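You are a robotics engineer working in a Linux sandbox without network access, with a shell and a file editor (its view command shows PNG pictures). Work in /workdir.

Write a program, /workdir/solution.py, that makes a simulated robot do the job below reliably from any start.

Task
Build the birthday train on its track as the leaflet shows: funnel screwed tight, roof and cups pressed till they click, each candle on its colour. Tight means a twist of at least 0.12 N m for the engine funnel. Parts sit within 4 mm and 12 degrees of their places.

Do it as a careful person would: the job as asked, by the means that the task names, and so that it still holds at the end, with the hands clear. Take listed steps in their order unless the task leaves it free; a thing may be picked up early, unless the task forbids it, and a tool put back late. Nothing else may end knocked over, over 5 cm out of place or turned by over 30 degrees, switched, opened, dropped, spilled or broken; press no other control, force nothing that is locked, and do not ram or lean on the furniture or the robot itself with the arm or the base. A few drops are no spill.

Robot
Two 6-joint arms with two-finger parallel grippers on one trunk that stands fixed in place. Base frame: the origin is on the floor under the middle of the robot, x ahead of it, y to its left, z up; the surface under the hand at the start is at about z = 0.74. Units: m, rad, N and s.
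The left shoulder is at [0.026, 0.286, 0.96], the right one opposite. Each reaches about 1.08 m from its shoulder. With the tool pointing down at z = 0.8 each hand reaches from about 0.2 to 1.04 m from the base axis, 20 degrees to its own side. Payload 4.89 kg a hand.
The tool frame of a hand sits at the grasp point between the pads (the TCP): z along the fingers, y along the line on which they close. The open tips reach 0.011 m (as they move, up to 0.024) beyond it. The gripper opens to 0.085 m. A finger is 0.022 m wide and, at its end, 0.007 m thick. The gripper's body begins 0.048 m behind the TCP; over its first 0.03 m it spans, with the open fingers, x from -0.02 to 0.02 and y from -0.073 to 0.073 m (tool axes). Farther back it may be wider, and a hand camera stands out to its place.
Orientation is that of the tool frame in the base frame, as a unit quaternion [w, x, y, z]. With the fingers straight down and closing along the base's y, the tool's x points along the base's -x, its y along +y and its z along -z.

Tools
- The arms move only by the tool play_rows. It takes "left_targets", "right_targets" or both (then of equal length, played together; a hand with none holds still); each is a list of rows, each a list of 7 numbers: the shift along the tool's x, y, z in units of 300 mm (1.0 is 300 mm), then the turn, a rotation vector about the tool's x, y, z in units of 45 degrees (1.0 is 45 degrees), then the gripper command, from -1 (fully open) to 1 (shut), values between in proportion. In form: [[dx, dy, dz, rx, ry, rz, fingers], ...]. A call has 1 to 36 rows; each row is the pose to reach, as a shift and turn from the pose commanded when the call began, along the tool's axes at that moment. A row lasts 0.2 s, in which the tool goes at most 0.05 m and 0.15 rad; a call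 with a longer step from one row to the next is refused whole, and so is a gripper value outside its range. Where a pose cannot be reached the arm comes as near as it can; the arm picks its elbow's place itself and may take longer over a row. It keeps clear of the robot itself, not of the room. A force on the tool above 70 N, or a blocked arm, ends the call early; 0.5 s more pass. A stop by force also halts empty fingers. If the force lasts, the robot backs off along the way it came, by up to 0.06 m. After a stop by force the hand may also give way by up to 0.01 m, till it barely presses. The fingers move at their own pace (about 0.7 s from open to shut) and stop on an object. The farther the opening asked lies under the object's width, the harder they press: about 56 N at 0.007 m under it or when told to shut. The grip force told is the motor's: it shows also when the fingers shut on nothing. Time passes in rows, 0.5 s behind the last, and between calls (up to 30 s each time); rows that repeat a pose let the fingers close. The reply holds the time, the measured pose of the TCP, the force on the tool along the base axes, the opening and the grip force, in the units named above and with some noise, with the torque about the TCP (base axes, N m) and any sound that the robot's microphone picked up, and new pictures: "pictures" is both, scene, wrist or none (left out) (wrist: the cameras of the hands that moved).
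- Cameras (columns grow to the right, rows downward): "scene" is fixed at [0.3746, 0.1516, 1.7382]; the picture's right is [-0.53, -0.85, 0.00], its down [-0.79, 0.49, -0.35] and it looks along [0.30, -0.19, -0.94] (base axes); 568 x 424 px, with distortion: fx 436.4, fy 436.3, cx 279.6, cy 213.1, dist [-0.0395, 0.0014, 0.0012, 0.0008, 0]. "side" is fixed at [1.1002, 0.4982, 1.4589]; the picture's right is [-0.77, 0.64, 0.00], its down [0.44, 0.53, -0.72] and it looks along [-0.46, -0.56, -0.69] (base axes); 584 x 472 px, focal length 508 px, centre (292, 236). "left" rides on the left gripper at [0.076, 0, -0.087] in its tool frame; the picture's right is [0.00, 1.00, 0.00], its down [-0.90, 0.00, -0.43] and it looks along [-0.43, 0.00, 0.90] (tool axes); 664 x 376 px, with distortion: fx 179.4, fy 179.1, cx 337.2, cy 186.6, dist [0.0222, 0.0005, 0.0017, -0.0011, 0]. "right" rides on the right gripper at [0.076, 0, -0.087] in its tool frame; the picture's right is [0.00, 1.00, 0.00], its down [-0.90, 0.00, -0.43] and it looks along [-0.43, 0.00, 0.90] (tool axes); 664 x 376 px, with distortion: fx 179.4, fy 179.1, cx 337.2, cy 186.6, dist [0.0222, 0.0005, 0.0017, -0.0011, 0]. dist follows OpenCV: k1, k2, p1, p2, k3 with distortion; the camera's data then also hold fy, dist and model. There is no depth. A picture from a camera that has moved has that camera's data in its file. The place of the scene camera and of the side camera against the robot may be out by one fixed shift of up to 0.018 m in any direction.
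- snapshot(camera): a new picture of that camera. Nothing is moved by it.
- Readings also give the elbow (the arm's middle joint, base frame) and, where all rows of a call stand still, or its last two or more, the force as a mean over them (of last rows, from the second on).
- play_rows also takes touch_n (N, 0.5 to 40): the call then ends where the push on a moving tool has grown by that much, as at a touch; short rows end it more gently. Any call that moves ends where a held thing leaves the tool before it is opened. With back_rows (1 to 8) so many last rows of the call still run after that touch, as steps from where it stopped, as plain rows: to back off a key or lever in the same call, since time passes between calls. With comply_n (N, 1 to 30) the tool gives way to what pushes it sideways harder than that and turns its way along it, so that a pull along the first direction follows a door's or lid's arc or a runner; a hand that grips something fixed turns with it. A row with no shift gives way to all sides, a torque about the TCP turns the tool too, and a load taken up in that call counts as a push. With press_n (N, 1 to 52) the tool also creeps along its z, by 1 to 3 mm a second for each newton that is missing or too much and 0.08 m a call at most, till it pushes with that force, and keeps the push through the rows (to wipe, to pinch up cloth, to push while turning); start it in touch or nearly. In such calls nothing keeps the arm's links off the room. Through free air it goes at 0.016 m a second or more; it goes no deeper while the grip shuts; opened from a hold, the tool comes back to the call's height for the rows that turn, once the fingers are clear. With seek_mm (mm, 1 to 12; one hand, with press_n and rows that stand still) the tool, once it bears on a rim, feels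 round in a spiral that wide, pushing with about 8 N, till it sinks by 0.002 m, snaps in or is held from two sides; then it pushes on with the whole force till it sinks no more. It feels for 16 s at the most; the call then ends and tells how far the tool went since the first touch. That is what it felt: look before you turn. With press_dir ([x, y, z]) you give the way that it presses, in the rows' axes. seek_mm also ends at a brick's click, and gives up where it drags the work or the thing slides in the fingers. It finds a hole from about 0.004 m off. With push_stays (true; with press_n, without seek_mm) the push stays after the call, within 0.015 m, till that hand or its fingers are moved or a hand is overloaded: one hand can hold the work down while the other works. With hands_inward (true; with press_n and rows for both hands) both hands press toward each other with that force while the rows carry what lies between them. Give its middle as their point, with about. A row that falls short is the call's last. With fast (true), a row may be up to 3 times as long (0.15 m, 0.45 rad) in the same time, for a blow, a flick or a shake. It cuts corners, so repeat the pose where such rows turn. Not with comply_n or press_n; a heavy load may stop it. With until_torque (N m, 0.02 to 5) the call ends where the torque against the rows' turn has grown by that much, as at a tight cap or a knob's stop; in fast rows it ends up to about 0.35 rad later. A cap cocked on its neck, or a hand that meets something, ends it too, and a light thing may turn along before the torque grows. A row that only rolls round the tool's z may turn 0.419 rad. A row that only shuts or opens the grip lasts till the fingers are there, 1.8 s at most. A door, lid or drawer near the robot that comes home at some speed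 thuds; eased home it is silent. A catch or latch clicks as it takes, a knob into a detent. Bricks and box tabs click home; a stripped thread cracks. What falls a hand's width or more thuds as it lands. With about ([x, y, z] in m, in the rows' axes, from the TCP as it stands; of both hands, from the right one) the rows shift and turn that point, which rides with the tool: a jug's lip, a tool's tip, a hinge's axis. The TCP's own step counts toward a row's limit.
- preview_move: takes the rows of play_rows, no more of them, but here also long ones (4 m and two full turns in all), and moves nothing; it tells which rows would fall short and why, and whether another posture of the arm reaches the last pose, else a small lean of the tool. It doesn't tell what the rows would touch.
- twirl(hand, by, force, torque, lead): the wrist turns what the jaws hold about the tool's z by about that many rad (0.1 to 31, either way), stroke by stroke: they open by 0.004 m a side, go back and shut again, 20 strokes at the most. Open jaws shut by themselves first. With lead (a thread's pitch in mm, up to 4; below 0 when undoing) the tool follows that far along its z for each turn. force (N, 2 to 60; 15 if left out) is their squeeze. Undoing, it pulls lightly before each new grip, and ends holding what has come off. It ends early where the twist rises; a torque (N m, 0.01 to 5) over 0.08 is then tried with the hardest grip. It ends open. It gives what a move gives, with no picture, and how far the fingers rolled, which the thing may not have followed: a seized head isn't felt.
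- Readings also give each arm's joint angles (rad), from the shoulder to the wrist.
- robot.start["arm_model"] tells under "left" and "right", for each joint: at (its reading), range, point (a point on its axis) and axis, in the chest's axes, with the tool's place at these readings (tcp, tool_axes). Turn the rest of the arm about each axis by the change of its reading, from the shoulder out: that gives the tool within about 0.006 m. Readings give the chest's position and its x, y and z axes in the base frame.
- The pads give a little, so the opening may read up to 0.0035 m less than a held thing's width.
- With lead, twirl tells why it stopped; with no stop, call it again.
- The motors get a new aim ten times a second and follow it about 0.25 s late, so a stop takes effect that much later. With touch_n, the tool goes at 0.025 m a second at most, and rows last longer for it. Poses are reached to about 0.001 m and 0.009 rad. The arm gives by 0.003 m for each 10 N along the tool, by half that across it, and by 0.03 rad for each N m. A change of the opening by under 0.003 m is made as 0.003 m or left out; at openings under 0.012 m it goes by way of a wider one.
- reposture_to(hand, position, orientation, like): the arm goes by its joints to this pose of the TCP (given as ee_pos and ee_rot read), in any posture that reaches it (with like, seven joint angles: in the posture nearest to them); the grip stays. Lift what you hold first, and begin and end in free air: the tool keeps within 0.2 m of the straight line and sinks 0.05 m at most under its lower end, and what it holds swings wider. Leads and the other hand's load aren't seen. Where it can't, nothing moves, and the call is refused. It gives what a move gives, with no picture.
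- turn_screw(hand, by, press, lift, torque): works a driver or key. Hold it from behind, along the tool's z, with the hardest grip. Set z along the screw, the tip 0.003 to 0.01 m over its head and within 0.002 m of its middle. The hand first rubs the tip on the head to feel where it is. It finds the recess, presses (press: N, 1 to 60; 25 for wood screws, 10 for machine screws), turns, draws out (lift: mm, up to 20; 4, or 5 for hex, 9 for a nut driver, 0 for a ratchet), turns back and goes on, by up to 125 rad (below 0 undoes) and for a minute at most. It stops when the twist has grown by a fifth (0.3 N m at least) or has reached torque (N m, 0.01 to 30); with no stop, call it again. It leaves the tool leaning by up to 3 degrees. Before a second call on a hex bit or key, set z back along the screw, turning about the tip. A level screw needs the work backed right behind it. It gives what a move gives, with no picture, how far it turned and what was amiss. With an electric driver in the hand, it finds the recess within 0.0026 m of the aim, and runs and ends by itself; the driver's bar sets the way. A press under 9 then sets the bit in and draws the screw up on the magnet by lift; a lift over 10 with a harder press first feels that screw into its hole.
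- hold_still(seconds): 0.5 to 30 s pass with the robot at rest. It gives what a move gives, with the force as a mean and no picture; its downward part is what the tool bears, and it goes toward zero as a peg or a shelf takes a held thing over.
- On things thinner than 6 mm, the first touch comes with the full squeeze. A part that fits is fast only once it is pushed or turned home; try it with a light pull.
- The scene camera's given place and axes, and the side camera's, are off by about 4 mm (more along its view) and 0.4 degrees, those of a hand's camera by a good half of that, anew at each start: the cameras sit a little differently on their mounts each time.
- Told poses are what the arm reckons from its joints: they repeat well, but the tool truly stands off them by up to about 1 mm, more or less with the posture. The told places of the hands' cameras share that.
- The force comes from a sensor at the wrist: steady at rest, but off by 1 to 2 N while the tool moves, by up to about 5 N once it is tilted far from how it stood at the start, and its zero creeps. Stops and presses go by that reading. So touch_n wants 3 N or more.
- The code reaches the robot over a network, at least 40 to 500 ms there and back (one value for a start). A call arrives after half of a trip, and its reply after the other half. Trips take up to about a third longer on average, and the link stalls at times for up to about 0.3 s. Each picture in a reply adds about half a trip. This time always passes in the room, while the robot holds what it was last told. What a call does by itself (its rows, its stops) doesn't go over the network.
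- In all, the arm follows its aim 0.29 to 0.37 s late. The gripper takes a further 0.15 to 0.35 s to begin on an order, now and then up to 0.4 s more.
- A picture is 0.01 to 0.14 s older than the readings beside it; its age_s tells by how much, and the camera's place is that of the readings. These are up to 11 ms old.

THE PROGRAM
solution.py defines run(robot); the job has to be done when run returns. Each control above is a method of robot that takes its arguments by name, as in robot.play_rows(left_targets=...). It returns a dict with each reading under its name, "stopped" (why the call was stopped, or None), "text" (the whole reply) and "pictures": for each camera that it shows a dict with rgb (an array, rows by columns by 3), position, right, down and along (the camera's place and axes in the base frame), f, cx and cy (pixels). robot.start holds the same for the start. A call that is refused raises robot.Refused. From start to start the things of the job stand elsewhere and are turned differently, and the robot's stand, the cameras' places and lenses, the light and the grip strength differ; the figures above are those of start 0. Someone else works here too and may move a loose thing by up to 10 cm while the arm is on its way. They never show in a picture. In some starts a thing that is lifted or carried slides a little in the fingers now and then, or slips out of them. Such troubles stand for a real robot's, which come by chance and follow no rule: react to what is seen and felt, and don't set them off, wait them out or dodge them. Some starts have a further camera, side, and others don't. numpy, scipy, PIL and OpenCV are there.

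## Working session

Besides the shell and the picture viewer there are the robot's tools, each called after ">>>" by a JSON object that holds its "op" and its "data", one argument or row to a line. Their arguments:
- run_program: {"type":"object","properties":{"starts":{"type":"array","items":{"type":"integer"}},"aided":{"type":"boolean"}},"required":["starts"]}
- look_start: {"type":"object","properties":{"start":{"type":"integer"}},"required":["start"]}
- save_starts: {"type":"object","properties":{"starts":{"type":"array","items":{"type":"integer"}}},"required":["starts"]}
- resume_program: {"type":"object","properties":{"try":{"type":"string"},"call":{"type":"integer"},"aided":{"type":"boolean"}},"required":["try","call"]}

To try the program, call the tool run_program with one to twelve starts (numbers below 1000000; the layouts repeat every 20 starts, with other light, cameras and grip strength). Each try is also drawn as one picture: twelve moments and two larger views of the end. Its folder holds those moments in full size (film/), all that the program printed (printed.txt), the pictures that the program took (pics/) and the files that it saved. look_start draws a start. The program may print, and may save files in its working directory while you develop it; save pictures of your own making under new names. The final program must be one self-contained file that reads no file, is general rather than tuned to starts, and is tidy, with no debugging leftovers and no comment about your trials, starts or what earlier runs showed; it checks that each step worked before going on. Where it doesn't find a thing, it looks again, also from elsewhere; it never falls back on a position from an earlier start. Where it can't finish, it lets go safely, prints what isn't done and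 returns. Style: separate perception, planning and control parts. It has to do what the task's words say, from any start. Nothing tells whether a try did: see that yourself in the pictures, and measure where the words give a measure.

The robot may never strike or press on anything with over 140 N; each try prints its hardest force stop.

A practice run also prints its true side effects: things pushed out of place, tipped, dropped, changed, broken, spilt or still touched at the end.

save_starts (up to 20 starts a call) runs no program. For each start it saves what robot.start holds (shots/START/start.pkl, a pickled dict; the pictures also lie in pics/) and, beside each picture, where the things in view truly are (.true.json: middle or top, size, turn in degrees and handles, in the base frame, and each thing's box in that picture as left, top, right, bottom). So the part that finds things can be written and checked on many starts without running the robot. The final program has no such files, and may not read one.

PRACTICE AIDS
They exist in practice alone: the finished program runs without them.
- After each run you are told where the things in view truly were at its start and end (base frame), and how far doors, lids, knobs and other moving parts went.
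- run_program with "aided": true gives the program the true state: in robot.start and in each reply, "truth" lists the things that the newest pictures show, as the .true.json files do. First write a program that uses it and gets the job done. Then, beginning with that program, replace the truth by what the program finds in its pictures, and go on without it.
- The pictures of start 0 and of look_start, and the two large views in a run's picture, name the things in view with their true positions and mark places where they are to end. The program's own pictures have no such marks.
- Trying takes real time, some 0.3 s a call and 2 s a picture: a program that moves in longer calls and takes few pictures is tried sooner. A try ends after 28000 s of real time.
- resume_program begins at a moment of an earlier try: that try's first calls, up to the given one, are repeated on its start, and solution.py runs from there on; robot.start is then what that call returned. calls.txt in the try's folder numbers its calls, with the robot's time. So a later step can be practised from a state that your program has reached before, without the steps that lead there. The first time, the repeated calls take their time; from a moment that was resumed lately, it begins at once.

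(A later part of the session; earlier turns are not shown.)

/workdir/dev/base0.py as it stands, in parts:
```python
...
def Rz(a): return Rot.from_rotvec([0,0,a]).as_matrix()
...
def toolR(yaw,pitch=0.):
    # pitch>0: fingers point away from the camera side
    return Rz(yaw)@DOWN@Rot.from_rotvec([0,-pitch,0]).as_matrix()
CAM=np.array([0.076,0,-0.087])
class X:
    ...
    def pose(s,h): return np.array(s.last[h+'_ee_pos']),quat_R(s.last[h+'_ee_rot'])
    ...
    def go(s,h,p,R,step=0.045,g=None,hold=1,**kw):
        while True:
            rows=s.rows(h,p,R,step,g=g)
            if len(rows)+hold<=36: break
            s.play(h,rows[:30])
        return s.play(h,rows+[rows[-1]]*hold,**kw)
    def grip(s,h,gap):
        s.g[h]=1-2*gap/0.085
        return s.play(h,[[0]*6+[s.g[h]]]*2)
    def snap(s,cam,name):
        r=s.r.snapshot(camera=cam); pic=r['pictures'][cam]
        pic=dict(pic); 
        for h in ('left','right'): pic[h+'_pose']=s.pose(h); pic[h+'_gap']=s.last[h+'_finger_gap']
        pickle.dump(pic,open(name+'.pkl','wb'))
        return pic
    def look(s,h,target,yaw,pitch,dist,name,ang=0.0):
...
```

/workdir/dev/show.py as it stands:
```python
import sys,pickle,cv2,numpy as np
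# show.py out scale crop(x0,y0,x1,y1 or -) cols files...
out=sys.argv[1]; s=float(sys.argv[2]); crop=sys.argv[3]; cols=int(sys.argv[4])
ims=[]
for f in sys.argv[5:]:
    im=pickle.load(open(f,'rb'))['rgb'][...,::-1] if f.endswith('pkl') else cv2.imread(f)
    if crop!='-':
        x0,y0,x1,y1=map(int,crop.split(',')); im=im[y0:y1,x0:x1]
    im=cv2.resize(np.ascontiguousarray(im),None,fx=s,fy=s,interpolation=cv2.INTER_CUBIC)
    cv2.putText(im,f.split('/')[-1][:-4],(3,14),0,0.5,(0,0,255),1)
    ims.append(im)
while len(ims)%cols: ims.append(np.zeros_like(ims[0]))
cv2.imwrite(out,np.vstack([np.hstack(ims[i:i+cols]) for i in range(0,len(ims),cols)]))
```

View /workdir/view/a.png

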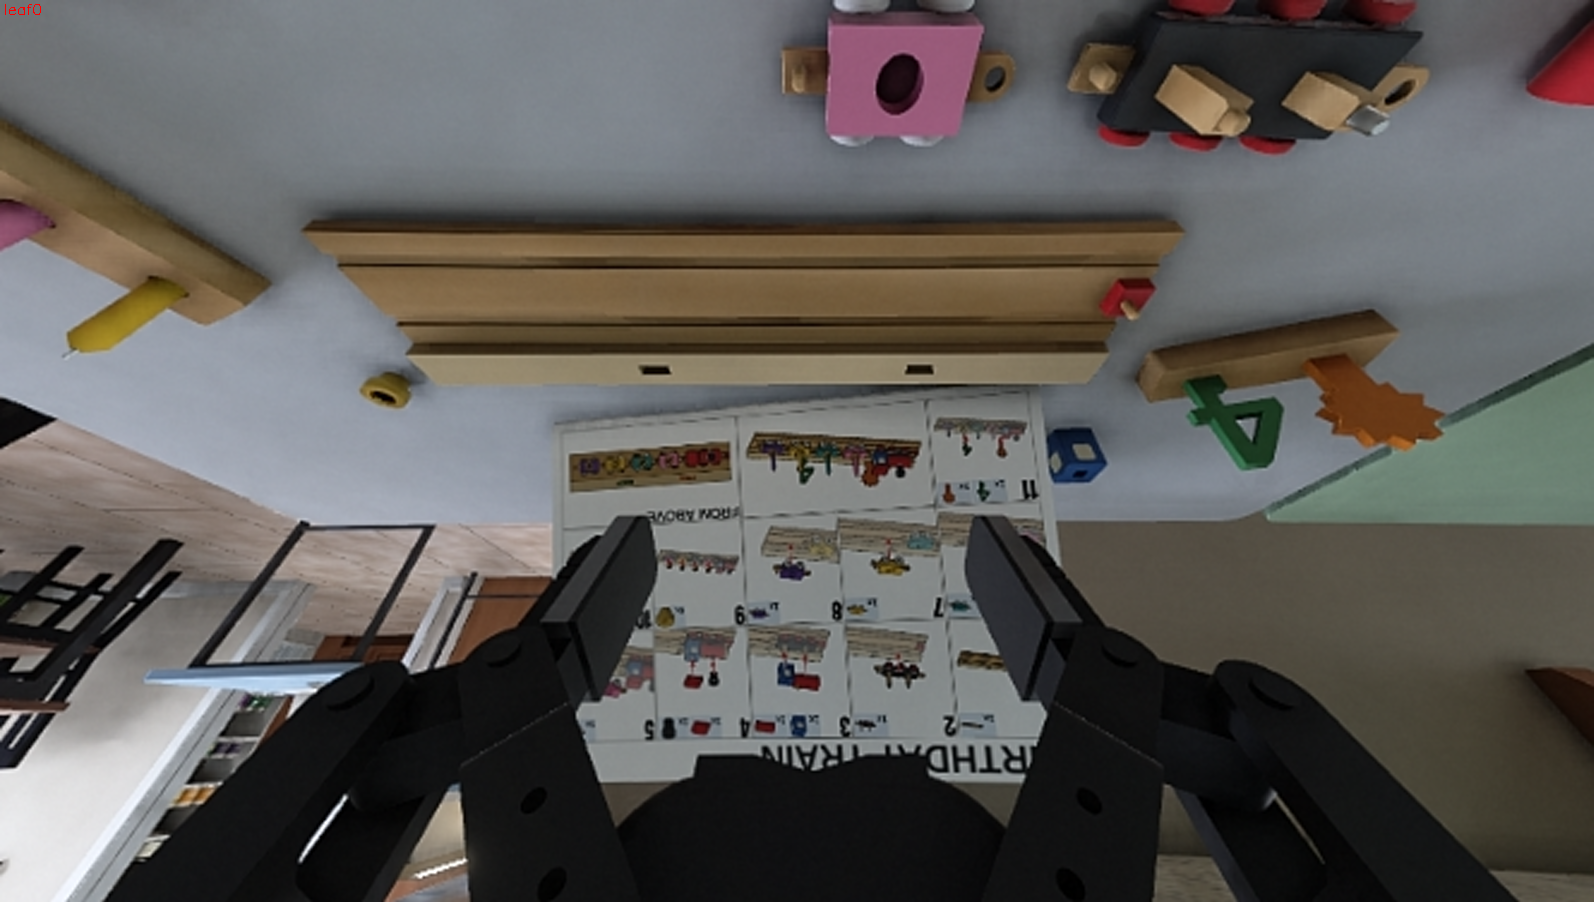

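View /workdir/view/b.png

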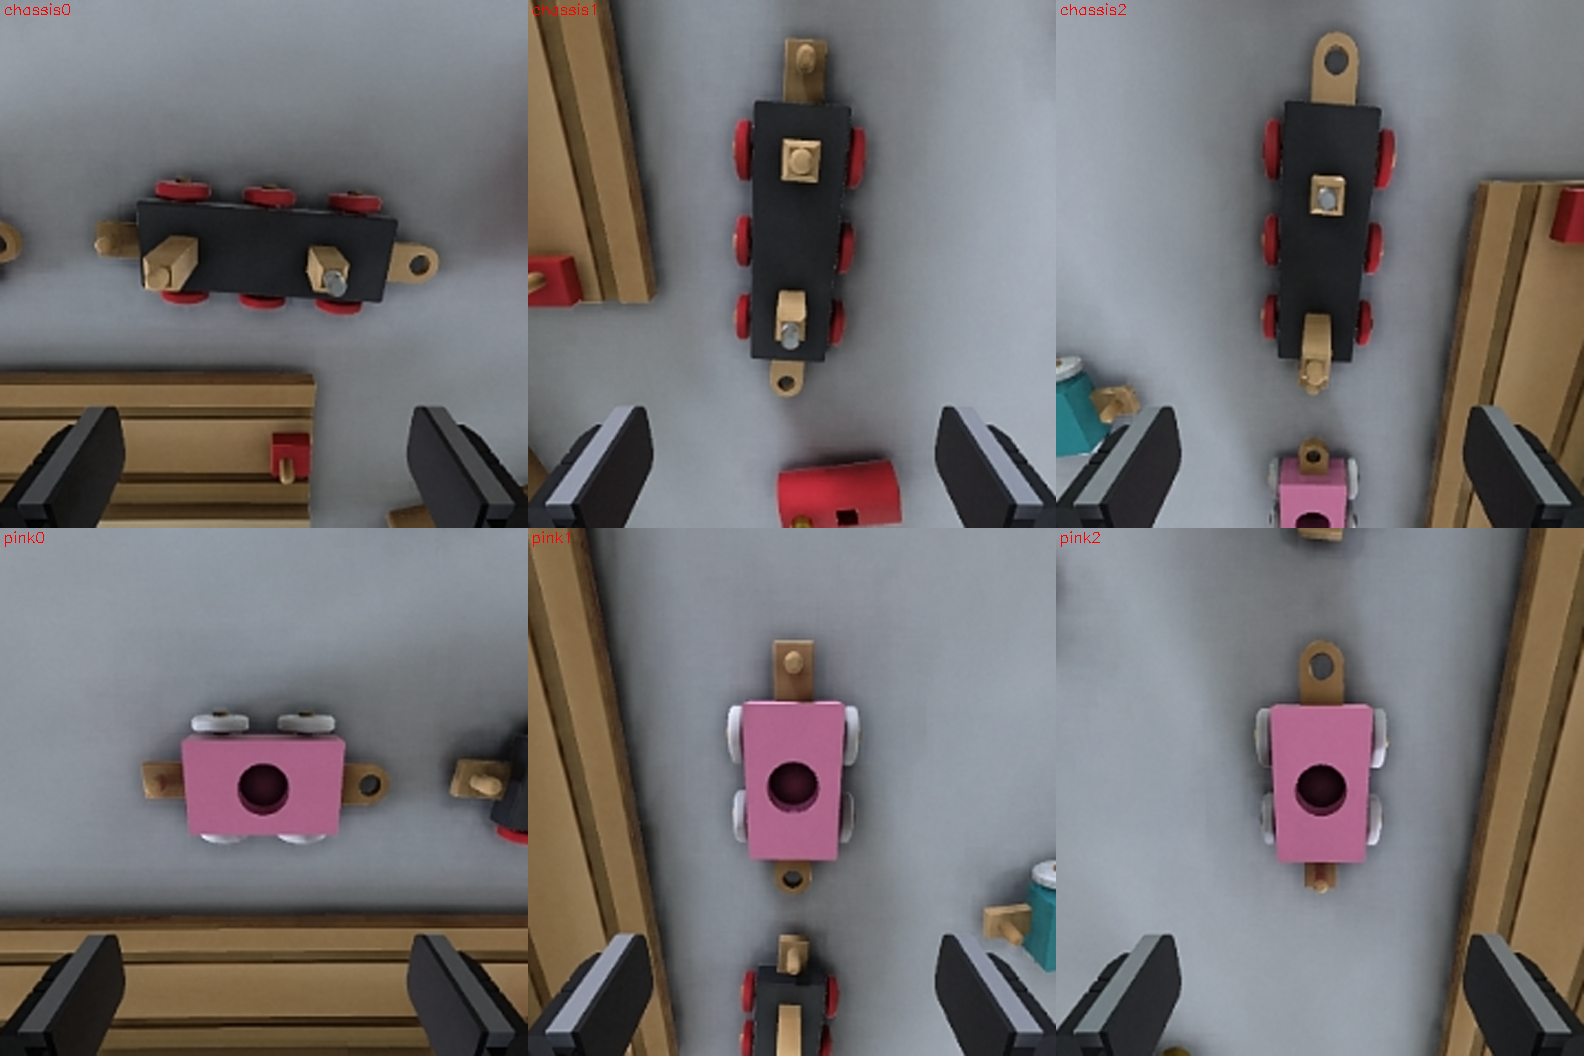

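View /workdir/view/c.png

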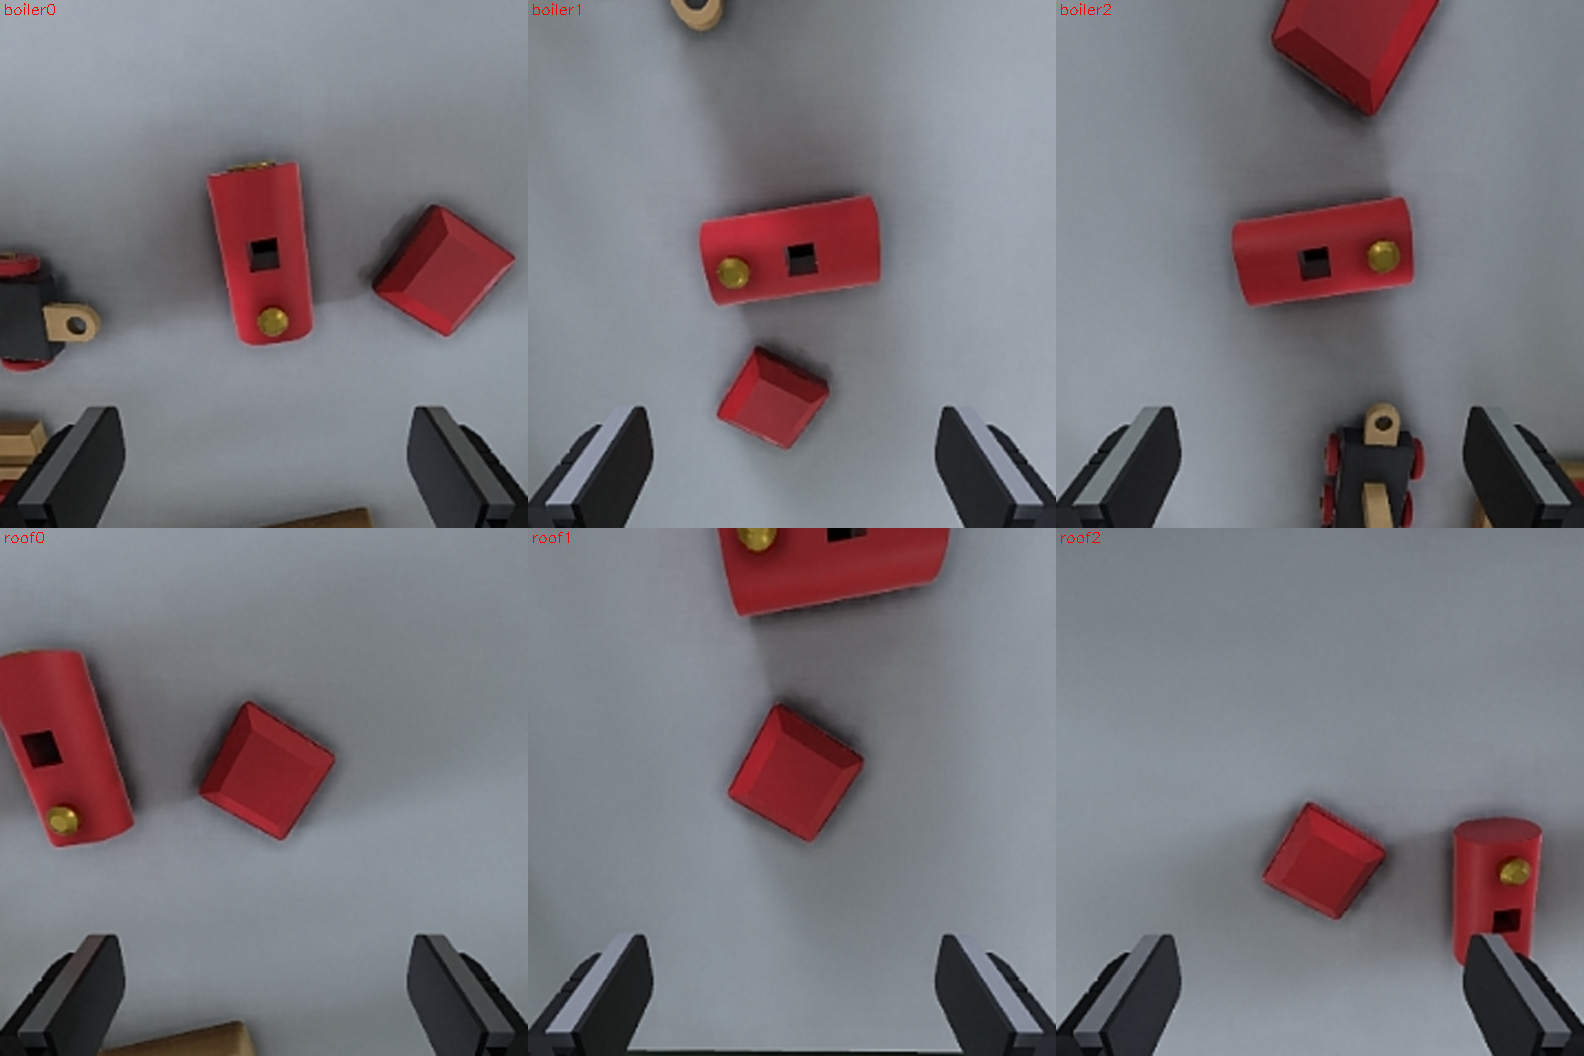

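```bash
cd /workdir; cat > dev/geo.py <<'E'
import numpy as np,cv2,pickle,json
def load(f):
    if f.endswith('.pkl'): return pickle.load(open(f,'rb'))
    d=json.load(open(f[:-4]+'.json')); d={k:(np.array(v) if isinstance(v,list) else v) for k,v in d.items()}
    d['rgb']=cv2.imread(f)[...,::-1].copy(); return d
def KD(p): return np.array([[p['f'],0,p['cx']],[0,p.get('fy',p['f']),p['cy']],[0,0,1.]]),np.array(p.get('dist',np.zeros(5)),float)
def ray(p,uv):
    K,D=KD(p); n=cv2.undistortPoints(np.array(uv,float).reshape(-1,1,2),K,D).reshape(2)
    d=n[0]*p['right']+n[1]*p['down']+p['along']; return p['position'],d/np.linalg.norm(d)
def plane(p,uv,z):
    o,d=ray(p,uv); return o+d*(z-o[2])/d[2]
def tri(obs):
    A=np.zeros((3,3));b=np.zeros(3)
    for p,uv in obs:
        o,d=ray(p,uv);M=np.eye(3)-np.outer(d,d);A+=M;b+=M@o
    return np.linalg.solve(A,b)
E
python3 - <<'E'
import sys; sys.path.insert(0,'dev')
from geo import *
l=load('runs/002_start0/leaf0.pkl'); sc=load('shots/0/pics/000_scene.png'); sd=load('shots/0/pics/000_side.png')
a=np.array
print(plane(l,a([1040,390])/2.4,.74),plane(l,a([555,422])/2.4,.74),plane(sc,a([765,245])/2.5,.74),plane(sd,a([637,955])/2.5,.74))
print(tri([(sc,a([275,207])/2.5),(sd,a([328,848])/2.5)]))
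for uv in [(870,234),(873,533),(1041,531),(883,689)]: print(plane(sc,a(uv)/2.5,.755))
E
```

```text
[0.88458283 0.14677084 0.74      ] [ 0.92713697 -0.28303729  0.74      ] [ 0.9428343  -0.28643729  0.74      ] [0.87781639 0.13910899 0.74      ]
[1.03179649 0.14998754 1.01026382]
[ 0.88653444 -0.38416664  0.755     ]
[ 0.60196446 -0.18736209  0.755     ]
[ 0.51771317 -0.32698884  0.755     ]
[ 0.47200711 -0.1072761   0.755     ]
```

```bash
cd /workdir; cat > dev/e2.py <<'E'
def run(robot):
    x=X(robot); r=np.radians
    x.go('right',[0.5,-0.6,1.1],toolR(0))
    o=np.array([0.881,0.143,0.74]); u=np.array([0.93,-0.285,0.74])-o; v=np.array([1.03,0.16,1.01])-o
    x.go('left',[0.65,0.05,1.05],toolR(r(6),r(55)))
    for j,b in enumerate([0.72,0.45,0.2]):
        for i,a in (list(enumerate([0.2,0.5,0.8]))[::1 if j%2==0 else -1]):
            x.look('left',o+a*u+b*v,r(6),r(55),0.125,f'leaf{j}{i}',ang=r(-22))
    x.go('left',[0.6,0.1,1.0],toolR(0))
    def side(h,nm,p,yaws,pitch=35,dist=0.115,ang=-12):
        for k,yaw in enumerate(yaws):
            q,R=x.pose(h); x.go(h,[q[0],q[1],0.95],R)
            R=toolR(r(yaw),r(pitch)); x.go(h,[p[0],p[1],0.95],R)
            x.look(h,p,r(yaw),r(pitch),dist,f'{nm}{k}',ang=r(ang))
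    side('left','chassis',[0.678,0.132,0.775],[-4,-60],dist=0.125)
    side('left','boiler',[0.654,0.27,0.765],[8,-82],dist=0.125)
    side('left','teal',[0.537,0.048,0.765],[-82,8],dist=0.125)
    side('left','stop',[0.78,0.14,0.775],[0],dist=0.125)
    q,R=x.pose('left'); x.go('left',[q[0],q[1],0.97],R)
    x.go('left',[0.5,0.5,1.0],toolR(0))
    x.go('right',[0.5,-0.2,1.0],toolR(0))
    for nm,p in [('funnel',[0.503,-0.171,0.76]),('cup',[0.517,-0.327,0.75])]:
        for k,yaw in enumerate([0,90]):
            R=toolR(r(yaw))
            x.go('right',np.array([p[0],p[1],0.79])-R@np.array([0.06,0,0]),R)
            x.snap('right',f'{nm}t{k}')
            q,R=x.pose('right'); x.go('right',[q[0],q[1],0.88],R)
        side('right',nm,p,[20],pitch=40,dist=0.12,ang=-15)
        q,R=x.pose('right'); x.go('right',[q[0],q[1],0.95],R)
    side('right','candle',[0.712,-0.435,0.785],[100],pitch=40,dist=0.13,ang=-15)
E
cat dev/base0.py dev/e2.py > solution.py
```

```text
(no output)
```

>>> {"op": "run_program", "data": {
  "starts": [0]
}}

```text
start 0: the program ran to its end; ended at 112 s after 78 calls; force stops 0; side effects: none; picture: runs/003_start0/film.png
truly, at the start (base frame, m): train track middle [0.796, -0.083, 0.759], turned -90.0 degrees; engine chassis middle [0.678, 0.132, 0.774], turned -94.0 degrees; engine boiler middle [0.654, 0.27, 0.758], turned 8.0 degrees; engine cab middle [0.954, 0.198, 0.76], turned 92.0 degrees; train wagon middle [0.674, -0.013, 0.754], turned -90.0 degrees; birthday candle middle [0.732, -0.428, 0.78], turned -69.0 degrees; train wagon middle [0.537, 0.048, 0.754], turned 8.0 degrees; birthday candle middle [0.654, -0.458, 0.78], turned -69.0 degrees; train wagon middle [0.614, -0.282, 0.754], turned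 -38.0 degrees; birthday candle middle [0.772, -0.413, 0.78], turned -69.0 degrees; train wagon middle [0.4, 0.024, 0.754], turned -27.0 degrees; birthday candle middle [0.693, -0.443, 0.78], turned -69.0 degrees; sun figure middle [0.83, 0.306, 0.791], turned -74.0 degrees; number figure middle [0.849, 0.244, 0.791], turned -74.0 degrees; engine funnel middle [0.503, -0.171, 0.754], turned -68.0 degrees; cab roof middle [0.665, 0.345, 0.747], turned 149.0 degrees
truly, at the end (base frame, m): train track middle [0.796, -0.083, 0.759], turned -90.0 degrees; engine chassis middle [0.603, 0.132, 0.774], turned -104.0 degrees; engine boiler middle [0.654, 0.27, 0.758], turned 8.0 degrees; engine cab middle [0.954, 0.198, 0.76], turned 92.0 degrees; train wagon middle [0.674, -0.013, 0.754], turned -90.0 degrees; birthday candle middle [0.732, -0.428, 0.78], turned -69.0 degrees; train wagon middle [0.537, 0.048, 0.754], turned 8.0 degrees; birthday candle middle [0.654, -0.458, 0.78], turned -69.0 degrees; train wagon middle [0.614, -0.282, 0.754], turned -38.0 degrees; birthday candle middle [0.772, -0.413, 0.78], turned -69.0 degrees; train wagon middle [0.4, 0.024, 0.754], turned -27.0 degrees; birthday candle middle [0.693, -0.443, 0.78], turned -69.0 degrees; sun figure middle [0.83, 0.306, 0.791], turned -74.0 degrees; number figure middle [0.849, 0.244, 0.791], turned -74.0 degrees; engine funnel middle [0.503, -0.171, 0.754], turned -68.0 degrees; cab roof middle [0.665, 0.345, 0.747], turned 149.0 degrees
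leaf00 [1.006 0.071 1.012]
leaf01 [ 1.021 -0.058  1.012]
leaf02 [ 1.036 -0.186  1.012]
leaf12 [ 0.995 -0.191  0.939]
leaf11 [ 0.981 -0.062  0.939]
leaf10 [0.966 0.066 0.939]
leaf20 [0.929 0.062 0.872]
leaf21 [ 0.944 -0.067  0.872]
leaf22 [ 0.958 -0.195  0.872]
chassis0 [0.696 0.131 0.83 ]
chassis1 [0.687 0.116 0.83 ]
boiler0 [0.672 0.273 0.82 ]
boiler1 [0.657 0.252 0.82 ]
teal0 [0.54 0.03 0.82]
teal1 [0.555 0.051 0.82 ]
stop0 [0.799 0.14  0.83 ]
funnel0 [ 0.523 -0.164  0.819]
cup0 [ 0.537 -0.32   0.809]
candle0 [ 0.71  -0.421  0.85 ]
```

```bash
cd /workdir; R=runs/003_start0; python3 - <<'E'
import sys; sys.path.insert(0,'dev')
from geo import *
o=np.array([0.881,0.143,0.74]); u=np.array([0.93,-0.285,0.74])-o; v=np.array([1.03,0.16,1.01])-o
ims=[]
for j,b in enumerate([0.72,0.45,0.2]):
  row=[]
  for i,a in enumerate([0.2,0.5,0.8]):
    p=load(f'runs/003_start0/leaf{j}{i}.pkl')
    A,B=np.meshgrid(np.linspace(a-.22,a+.22,800),np.linspace(b+.2,b-.2,520))
    P=o+A[...,None]*u+B[...,None]*v-p['position']
    c=np.stack([P@p['right'],P@p['down'],P@p['along']],-1).reshape(-1,3)
    K,D=KD(p); uv=cv2.projectPoints(c,np.zeros(3),np.zeros(3),K,D)[0].reshape(520,800,2).astype(np.float32)
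    row.append(cv2.remap(p['rgb'][...,::-1].copy(),uv[...,0],uv[...,1],cv2.INTER_CUBIC))
  ims.append(row)
g=lambda x:np.clip(x*1.6,0,255).astype(np.uint8)
cv2.imwrite('view/a.png',g(np.vstack([np.hstack([ims[0][0],ims[0][1]]),np.hstack([ims[0][2],ims[1][2]])])))
cv2.imwrite('view/b.png',g(np.vstack([np.hstack([ims[1][0],ims[2][0]]),np.hstack([ims[2][1],ims[2][2]])])))
E
python3 dev/show.py view/c.png 2.6 237,50,437,220 3 $R/chassis1.pkl $R/boiler?.pkl $R/teal?.pkl $R/stop0.pkl $R/funnel0.pkl $R/cup0.pkl $R/candle0.pkl
```

```text
(no output)
```

View /workdir/view/a.png

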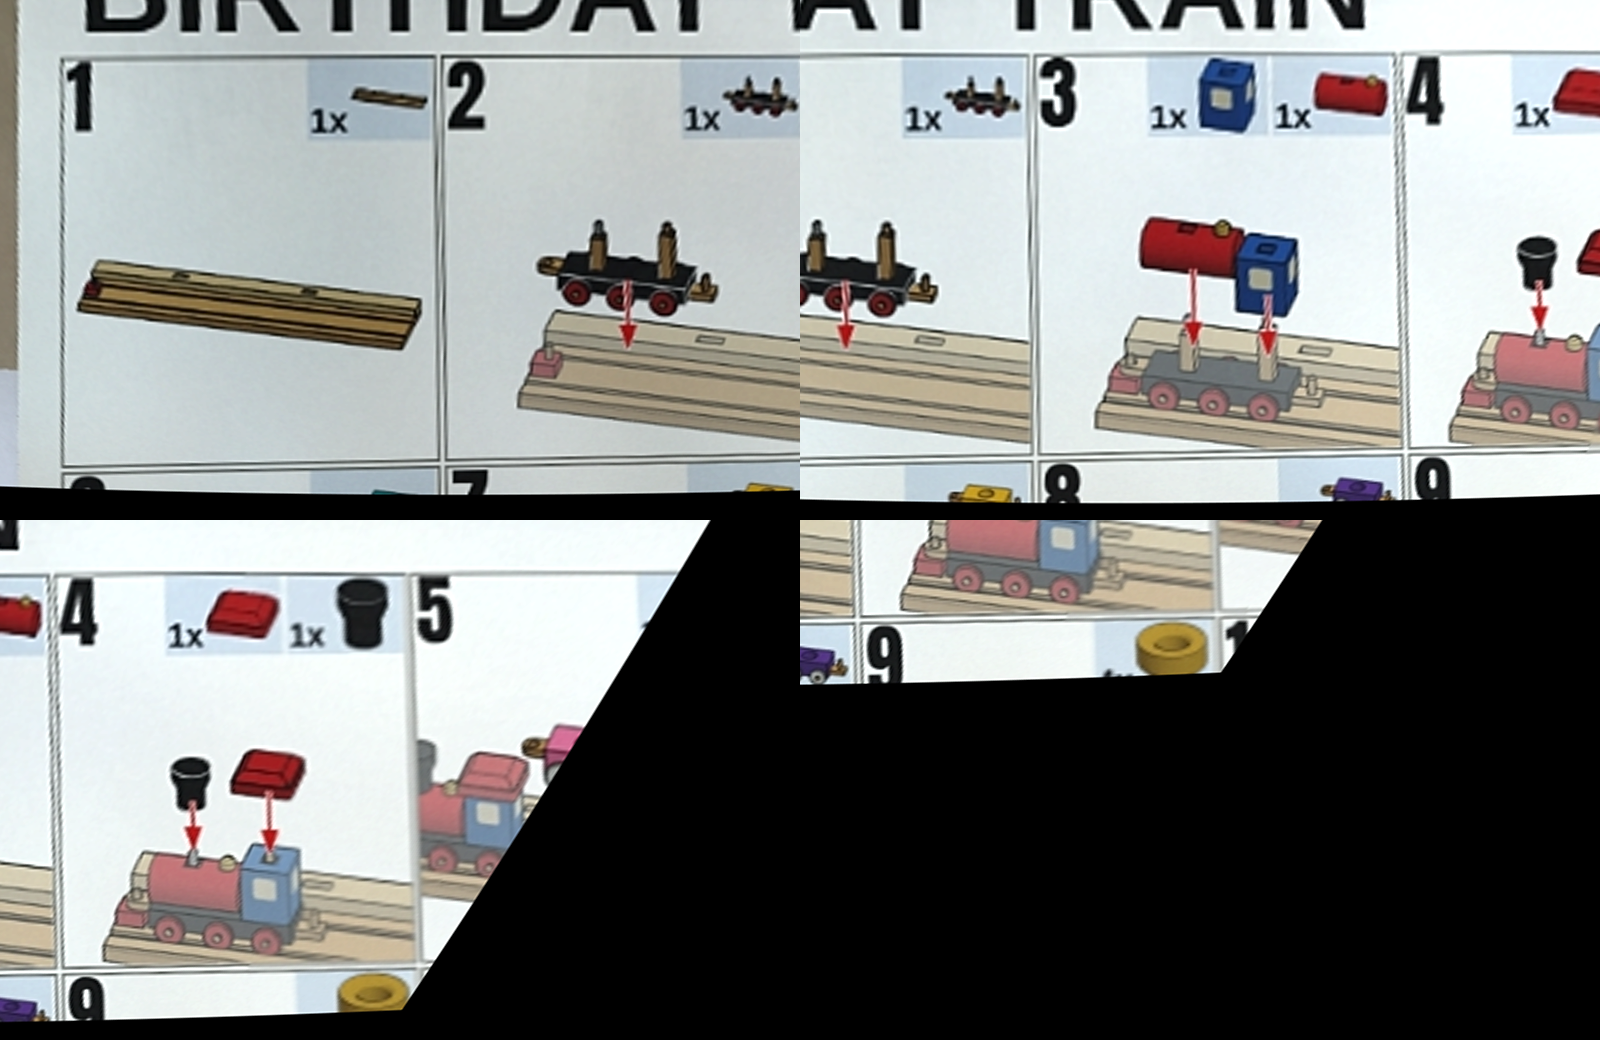

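View /workdir/view/b.png

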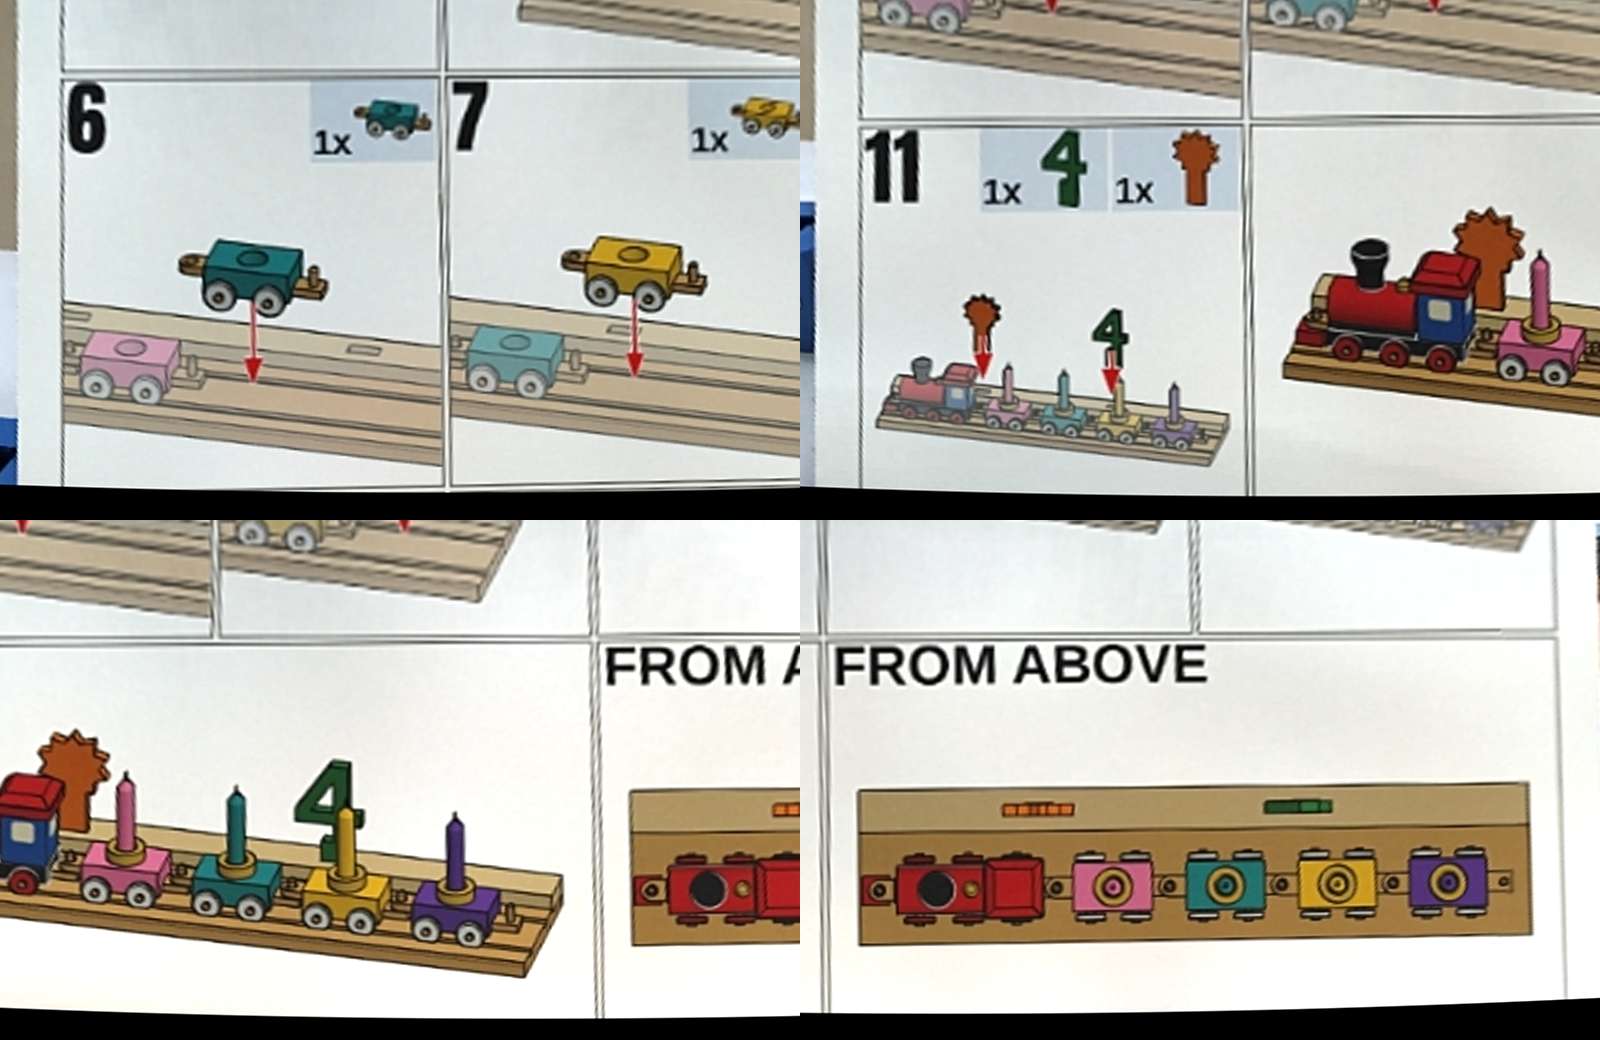

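View /workdir/view/c.png

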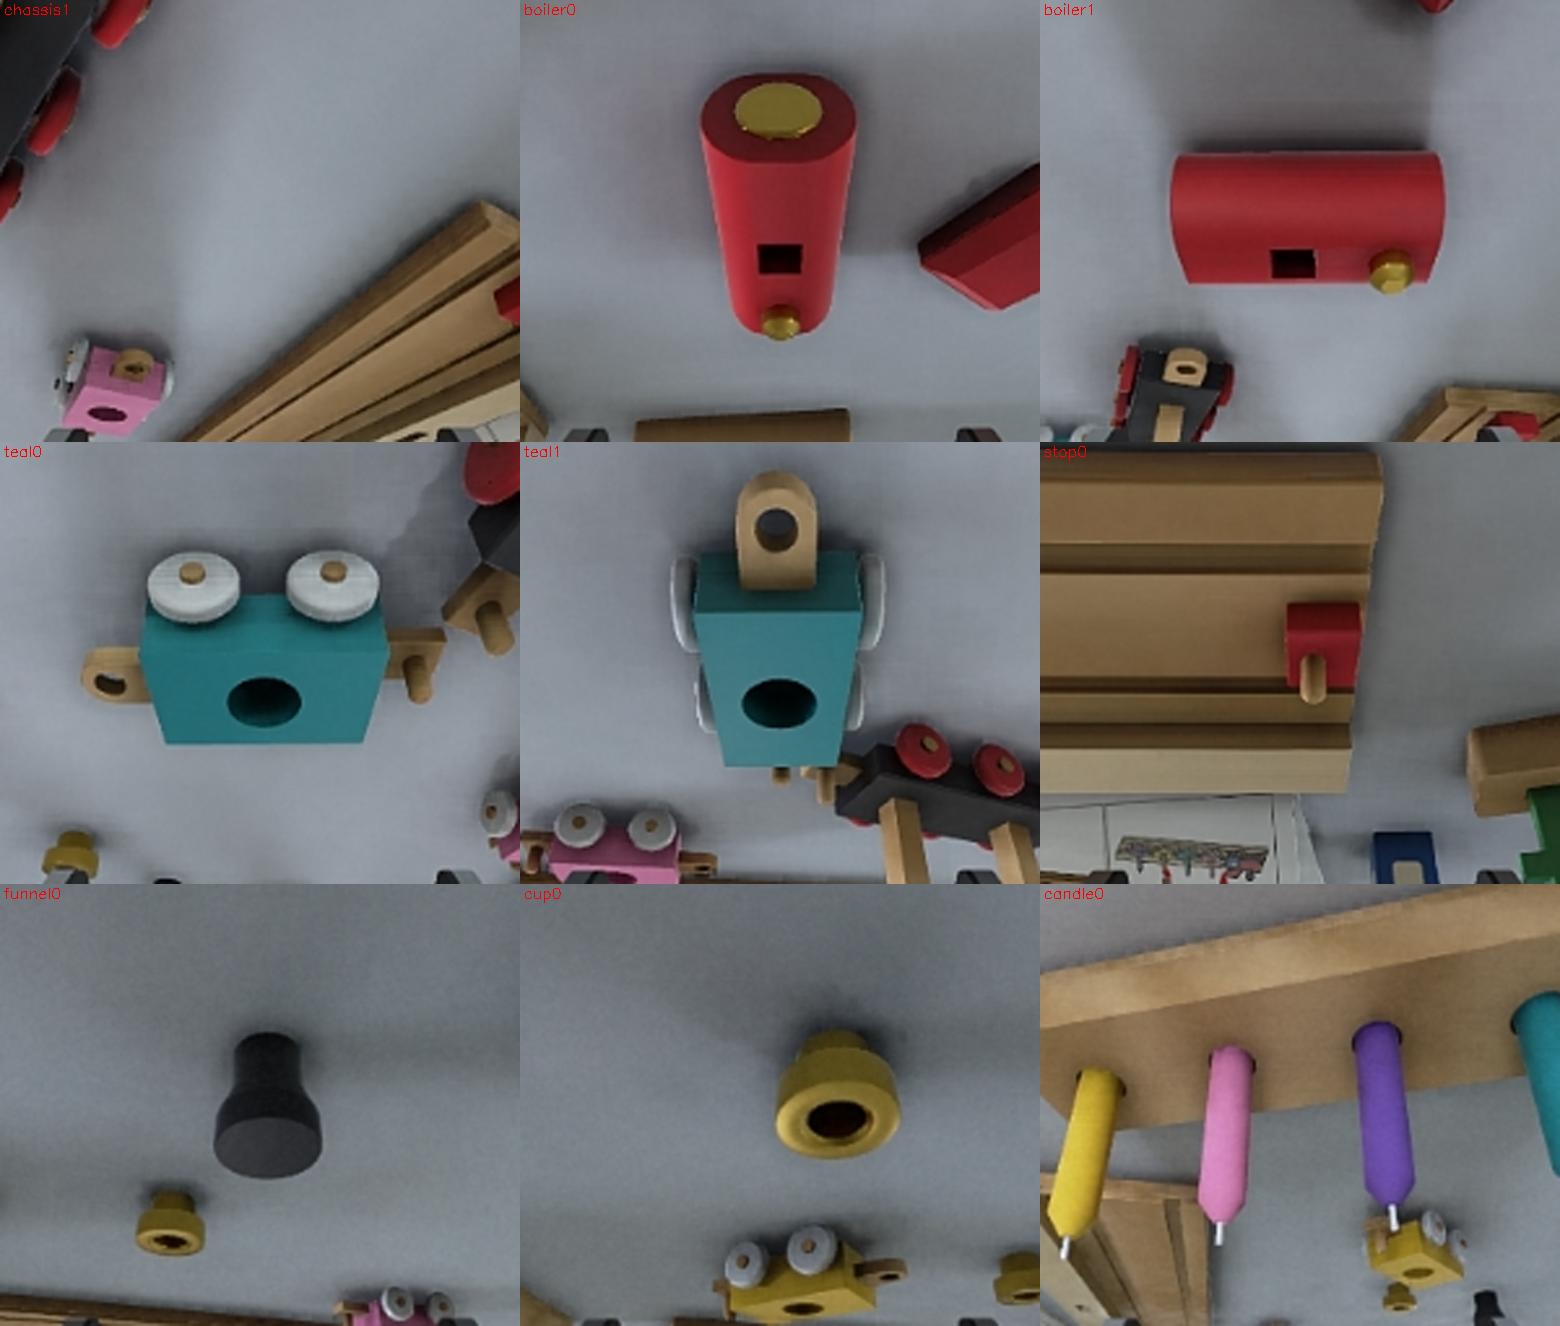

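```bash
cd /workdir; cat > dev/e3.py <<'E'
def run(robot):
    x=X(robot); r=np.radians
    T={}
    def upd(res):
        for t in res['truth']:
            T.setdefault(t['name'],[])
            T[t['name']]=[t]+[o for o in T[t['name']] if len(T[t['name']])>1 or t['name'] in('train wagon','birthday candle')]
    allt=robot.start['truth']
    def find(name,near):
        res=robot.snapshot(camera='side')
        l=[t for t in res['truth'] if t['name']==name] or [t for t in allt if t['name']==name]
        return min(l,key=lambda t:np.hypot(*(np.array(t['centre'][:2])-near)))
    def park(h):
        q,R=x.pose(h); x.go(h,[q[0],q[1],max(q[2],1.0)],R)
        x.go(h,[0.45,0.5 if h=='left' else -0.5,1.1],toolR(0))
    def show(h,nm,p,yaw,z,w,d,dist=0.068):
        o='right' if h=='left' else 'left'; sg=-1 if h=='left' else 1
        R=toolR(yaw)
        x.grip(h,w+0.016)
        x.go(h,[p[0],p[1],0.95],R); x.go(h,[p[0],p[1],z+0.03],R); x.go(h,[p[0],p[1],z],R,step=0.01)
        x.grip(h,max(0,w-0.008)); print(nm,x.last[h+'_finger_gap'],x.last[h+'_grasp_force'],x.last[h+'_force'])
        x.snap(h,nm+'_g')
        x.go(h,[p[0],p[1],0.95],R); x.snap(h,nm+'_h')
        P=np.array([0.55,0.0,1.0]); a=sg*r(40)
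        for k,(pit,roll) in enumerate([(90,0),(90,sg*90),(140,0)]):
            Rh=toolR(a,r(pit))@Rz(r(roll))
            x.go(h,P-Rh[:,2]*d,Rh)
            Rv=toolR(a); an=r(8) if k<2 else r(8)
            dv=Rv@np.array([-np.sin(an),0,np.cos(an)])
            pv=P-dv*dist-Rv@CAM
            if k==0: x.go(o,pv+[0,0,0.08],Rv)
            x.go(o,pv,Rv); x.snap(o,f'{nm}_{k}a')
            x.go(o,pv+Rv@[0,0.025,0]+[0,0,0.005],Rv); x.snap(o,f'{nm}_{k}b')
            x.go(o,pv+[0,0,0.08],Rv)
        park(o)
        x.go(h,[p[0],p[1],0.95],R); x.snap(h,nm+'_i')
        print(nm,x.last[h+'_finger_gap'])
        x.go(h,[p[0],p[1],z+0.02],R); x.go(h,[p[0],p[1],z],R,step=0.01,touch_n=8)
        x.grip(h,w+0.016); x.go(h,[p[0],p[1],0.95],R)
    def wrap(a): return (a+90)%180-90
    park('right')
    for nm,name,near,z,w,d,dy in [('funnel','engine funnel',[0,0],0.783,0.026,0.028,None),('roof','cab roof',[0,0],0.765,0.042,0.018,0),
            ('cab','engine cab',[0,0],0.791,0.034,0.031,0),('boiler','engine boiler',[0,0],0.776,0.033,0.018,0),
            ('wagon','train wagon',[0.44,0.12],0.775,0.047,0.021,0),('chassis','engine chassis',[0,0],0.772,0.047,0.012,0),
            ('sun','sun figure',[0,0],0.843,0.008,0.05,0),('four','number figure',[0,0],0.843,0.008,0.05,0)]:
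        t=find(name,near); c=t['centre']
        x.go('left',[c[0],c[1],0.92],toolR(0)); t=find(name,c[:2]); c=t['centre']
        yaw=0 if dy is None else r(wrap(t['yaw']))
        show('left',nm,c,yaw,z,w,d,dist=0.1 if nm in('chassis','sun','four') else 0.08 if nm in('wagon','boiler') else 0.062)
    park('left')
    t=find('birthday candle',[0.53,-0.39]); show('right','candle',t['centre'],r(80),0.815,0.012,0.04,0.07)
    import cv2
    p=np.array(CUP)
    R=toolR(0); x.go('right',np.array([p[0],p[1],0.9])-R@[0.076,0,0],R);x.go('right',np.array([p[0],p[1],0.81])-R@[0.076,0,0],R); pic=x.snap('right','cup_t')
    im=pic['rgb'].astype(int); m=(im[...,0]-im[...,2]>30); m[:65]=0; m[140:]=0; m[:,:297]=0; m[:,377:]=0
    v,u=np.nonzero(m); dd=(u.mean()-pic['cx'])/pic['f']*pic['right']+(v.mean()-pic['cy'])/pic['f']*pic['down']+pic['along']
    c=pic['position']+dd*(0.757-pic['position'][2])/dd[2]; print(c)
    show('right','cup',c,0,0.775,0.026,0.025,0.06)
E
python3 - <<'E'
import sys; sys.path.insert(0,'dev')
from geo import *
sc=load('shots/1/pics/000_scene.png')
p=plane(sc,(858-568,342),.755); print(p)
open('dev/e3.py','a').write(f'CUP={p.round(3).tolist()}\n')
E
cat dev/base0.py dev/e3.py > solution.py
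```

```text
[ 0.43828933 -0.17183454  0.755     ]
```

>>> {"op": "run_program", "data": {
  "starts": [1],
  "aided": true
}}

```text
start 1: the program ran to its end; ended at 628 s after 382 calls; force stops 0; side effects: none; picture: runs/004_start1/film.png
truly, at the start (base frame, m): train track middle [0.747, -0.058, 0.759], turned -92.0 degrees; engine chassis middle [0.582, 0.35, 0.774], turned 98.0 degrees; engine boiler middle [0.81, 0.443, 0.758], turned -57.0 degrees; engine cab middle [0.647, 0.138, 0.76], turned -67.0 degrees; train wagon middle [0.582, -0.055, 0.754], turned 66.0 degrees; birthday candle middle [0.611, -0.379, 0.78], turned -86.0 degrees; train wagon middle [0.439, 0.125, 0.754], turned -47.0 degrees; birthday candle middle [0.527, -0.385, 0.78], turned -86.0 degrees; train wagon middle [0.638, -0.181, 0.754], turned -95.0 degrees; birthday candle middle [0.653, -0.376, 0.78], turned -86.0 degrees; train wagon middle [0.619, 0.065, 0.754], turned 1.0 degrees; birthday candle middle [0.569, -0.382, 0.78], turned -86.0 degrees; sun figure middle [0.786, 0.343, 0.791], turned -92.0 degrees; number figure middle [0.784, 0.278, 0.791], turned -92.0 degrees; engine funnel middle [0.408, -0.046, 0.754], turned 77.0 degrees; cab roof middle [0.409, 0.283, 0.747], turned 176.0 degrees
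truly, at the end (base frame, m): train track middle [0.747, -0.058, 0.759], turned -92.0 degrees; engine chassis middle [0.581, 0.35, 0.774], turned 98.0 degrees; engine boiler middle [0.81, 0.443, 0.758], turned -57.0 degrees; engine cab middle [0.647, 0.137, 0.76], turned -68.0 degrees; train wagon middle [0.582, -0.055, 0.754], turned 66.0 degrees; birthday candle middle [0.611, -0.379, 0.78], turned -86.0 degrees; train wagon middle [0.439, 0.124, 0.754], turned -47.0 degrees; birthday candle middle [0.526, -0.386, 0.78], turned -86.0 degrees; train wagon middle [0.638, -0.181, 0.754], turned -95.0 degrees; birthday candle middle [0.653, -0.376, 0.78], turned -86.0 degrees; train wagon middle [0.619, 0.065, 0.754], turned 1.0 degrees; birthday candle middle [0.569, -0.382, 0.78], turned -86.0 degrees; sun figure middle [0.786, 0.343, 0.791], turned -92.0 degrees; number figure middle [0.783, 0.278, 0.791], turned -92.0 degrees; engine funnel middle [0.408, -0.045, 0.754], turned 77.0 degrees; cab roof middle [0.409, 0.282, 0.747], turned 176.0 degrees
funnel 0.0256 36.4 [0.4, 0.0, 0.7]
funnel 0.0256
roof 0.0419 32.7 [0.4, 0.3, 0.5]
roof 0.0419
cab 0.0339 33.0 [0.1, 0.0, 0.7]
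cab 0.0339
boiler 0.0328 40.0 [-0.1, 0.1, 0.4]
boiler 0.0328
wagon 0.0467 43.1 [0.2, 0.0, 0.8]
wagon 0.0467
chassis 0.0467 37.5 [0.3, -0.1, -0.1]
chassis 0.0467
sun 0.008 54.4 [0.6, 0.1, 0.3]
sun 0.008
STOP stopped in row 3 (left hand): the force on the tool changed by as much as was asked; the commanded pose now lies on the row's line, as far along as the tool got
four 0.008 54.9 [0.2, -0.2, 0.5]
four 0.008
candle 0.012 33.0 [-0.3, 0.1, 0.3]
candle 0.012
[ 0.42434588 -0.1767194   0.757     ]
cup 0.0269 43.8 [-0.6, -0.2, 0.4]
cup 0.0269
```

```bash
cd /workdir; R=runs/004_start1; python3 dev/show.py view/a.png 3 272,65,402,190 4 $R/funnel_[012]a.pkl $R/cup_0a.pkl $R/cup_2a.pkl $R/roof_[012]a.pkl $R/cab_[012]a.pkl $R/candle_2a.pkl;  python3 dev/show.py view/b.png 2 207,25,467,205 3 $R/boiler_[012]a.pkl $R/wagon_[012]a.pkl $R/chassis_[012]a.pkl
```

```text
(no output)
```

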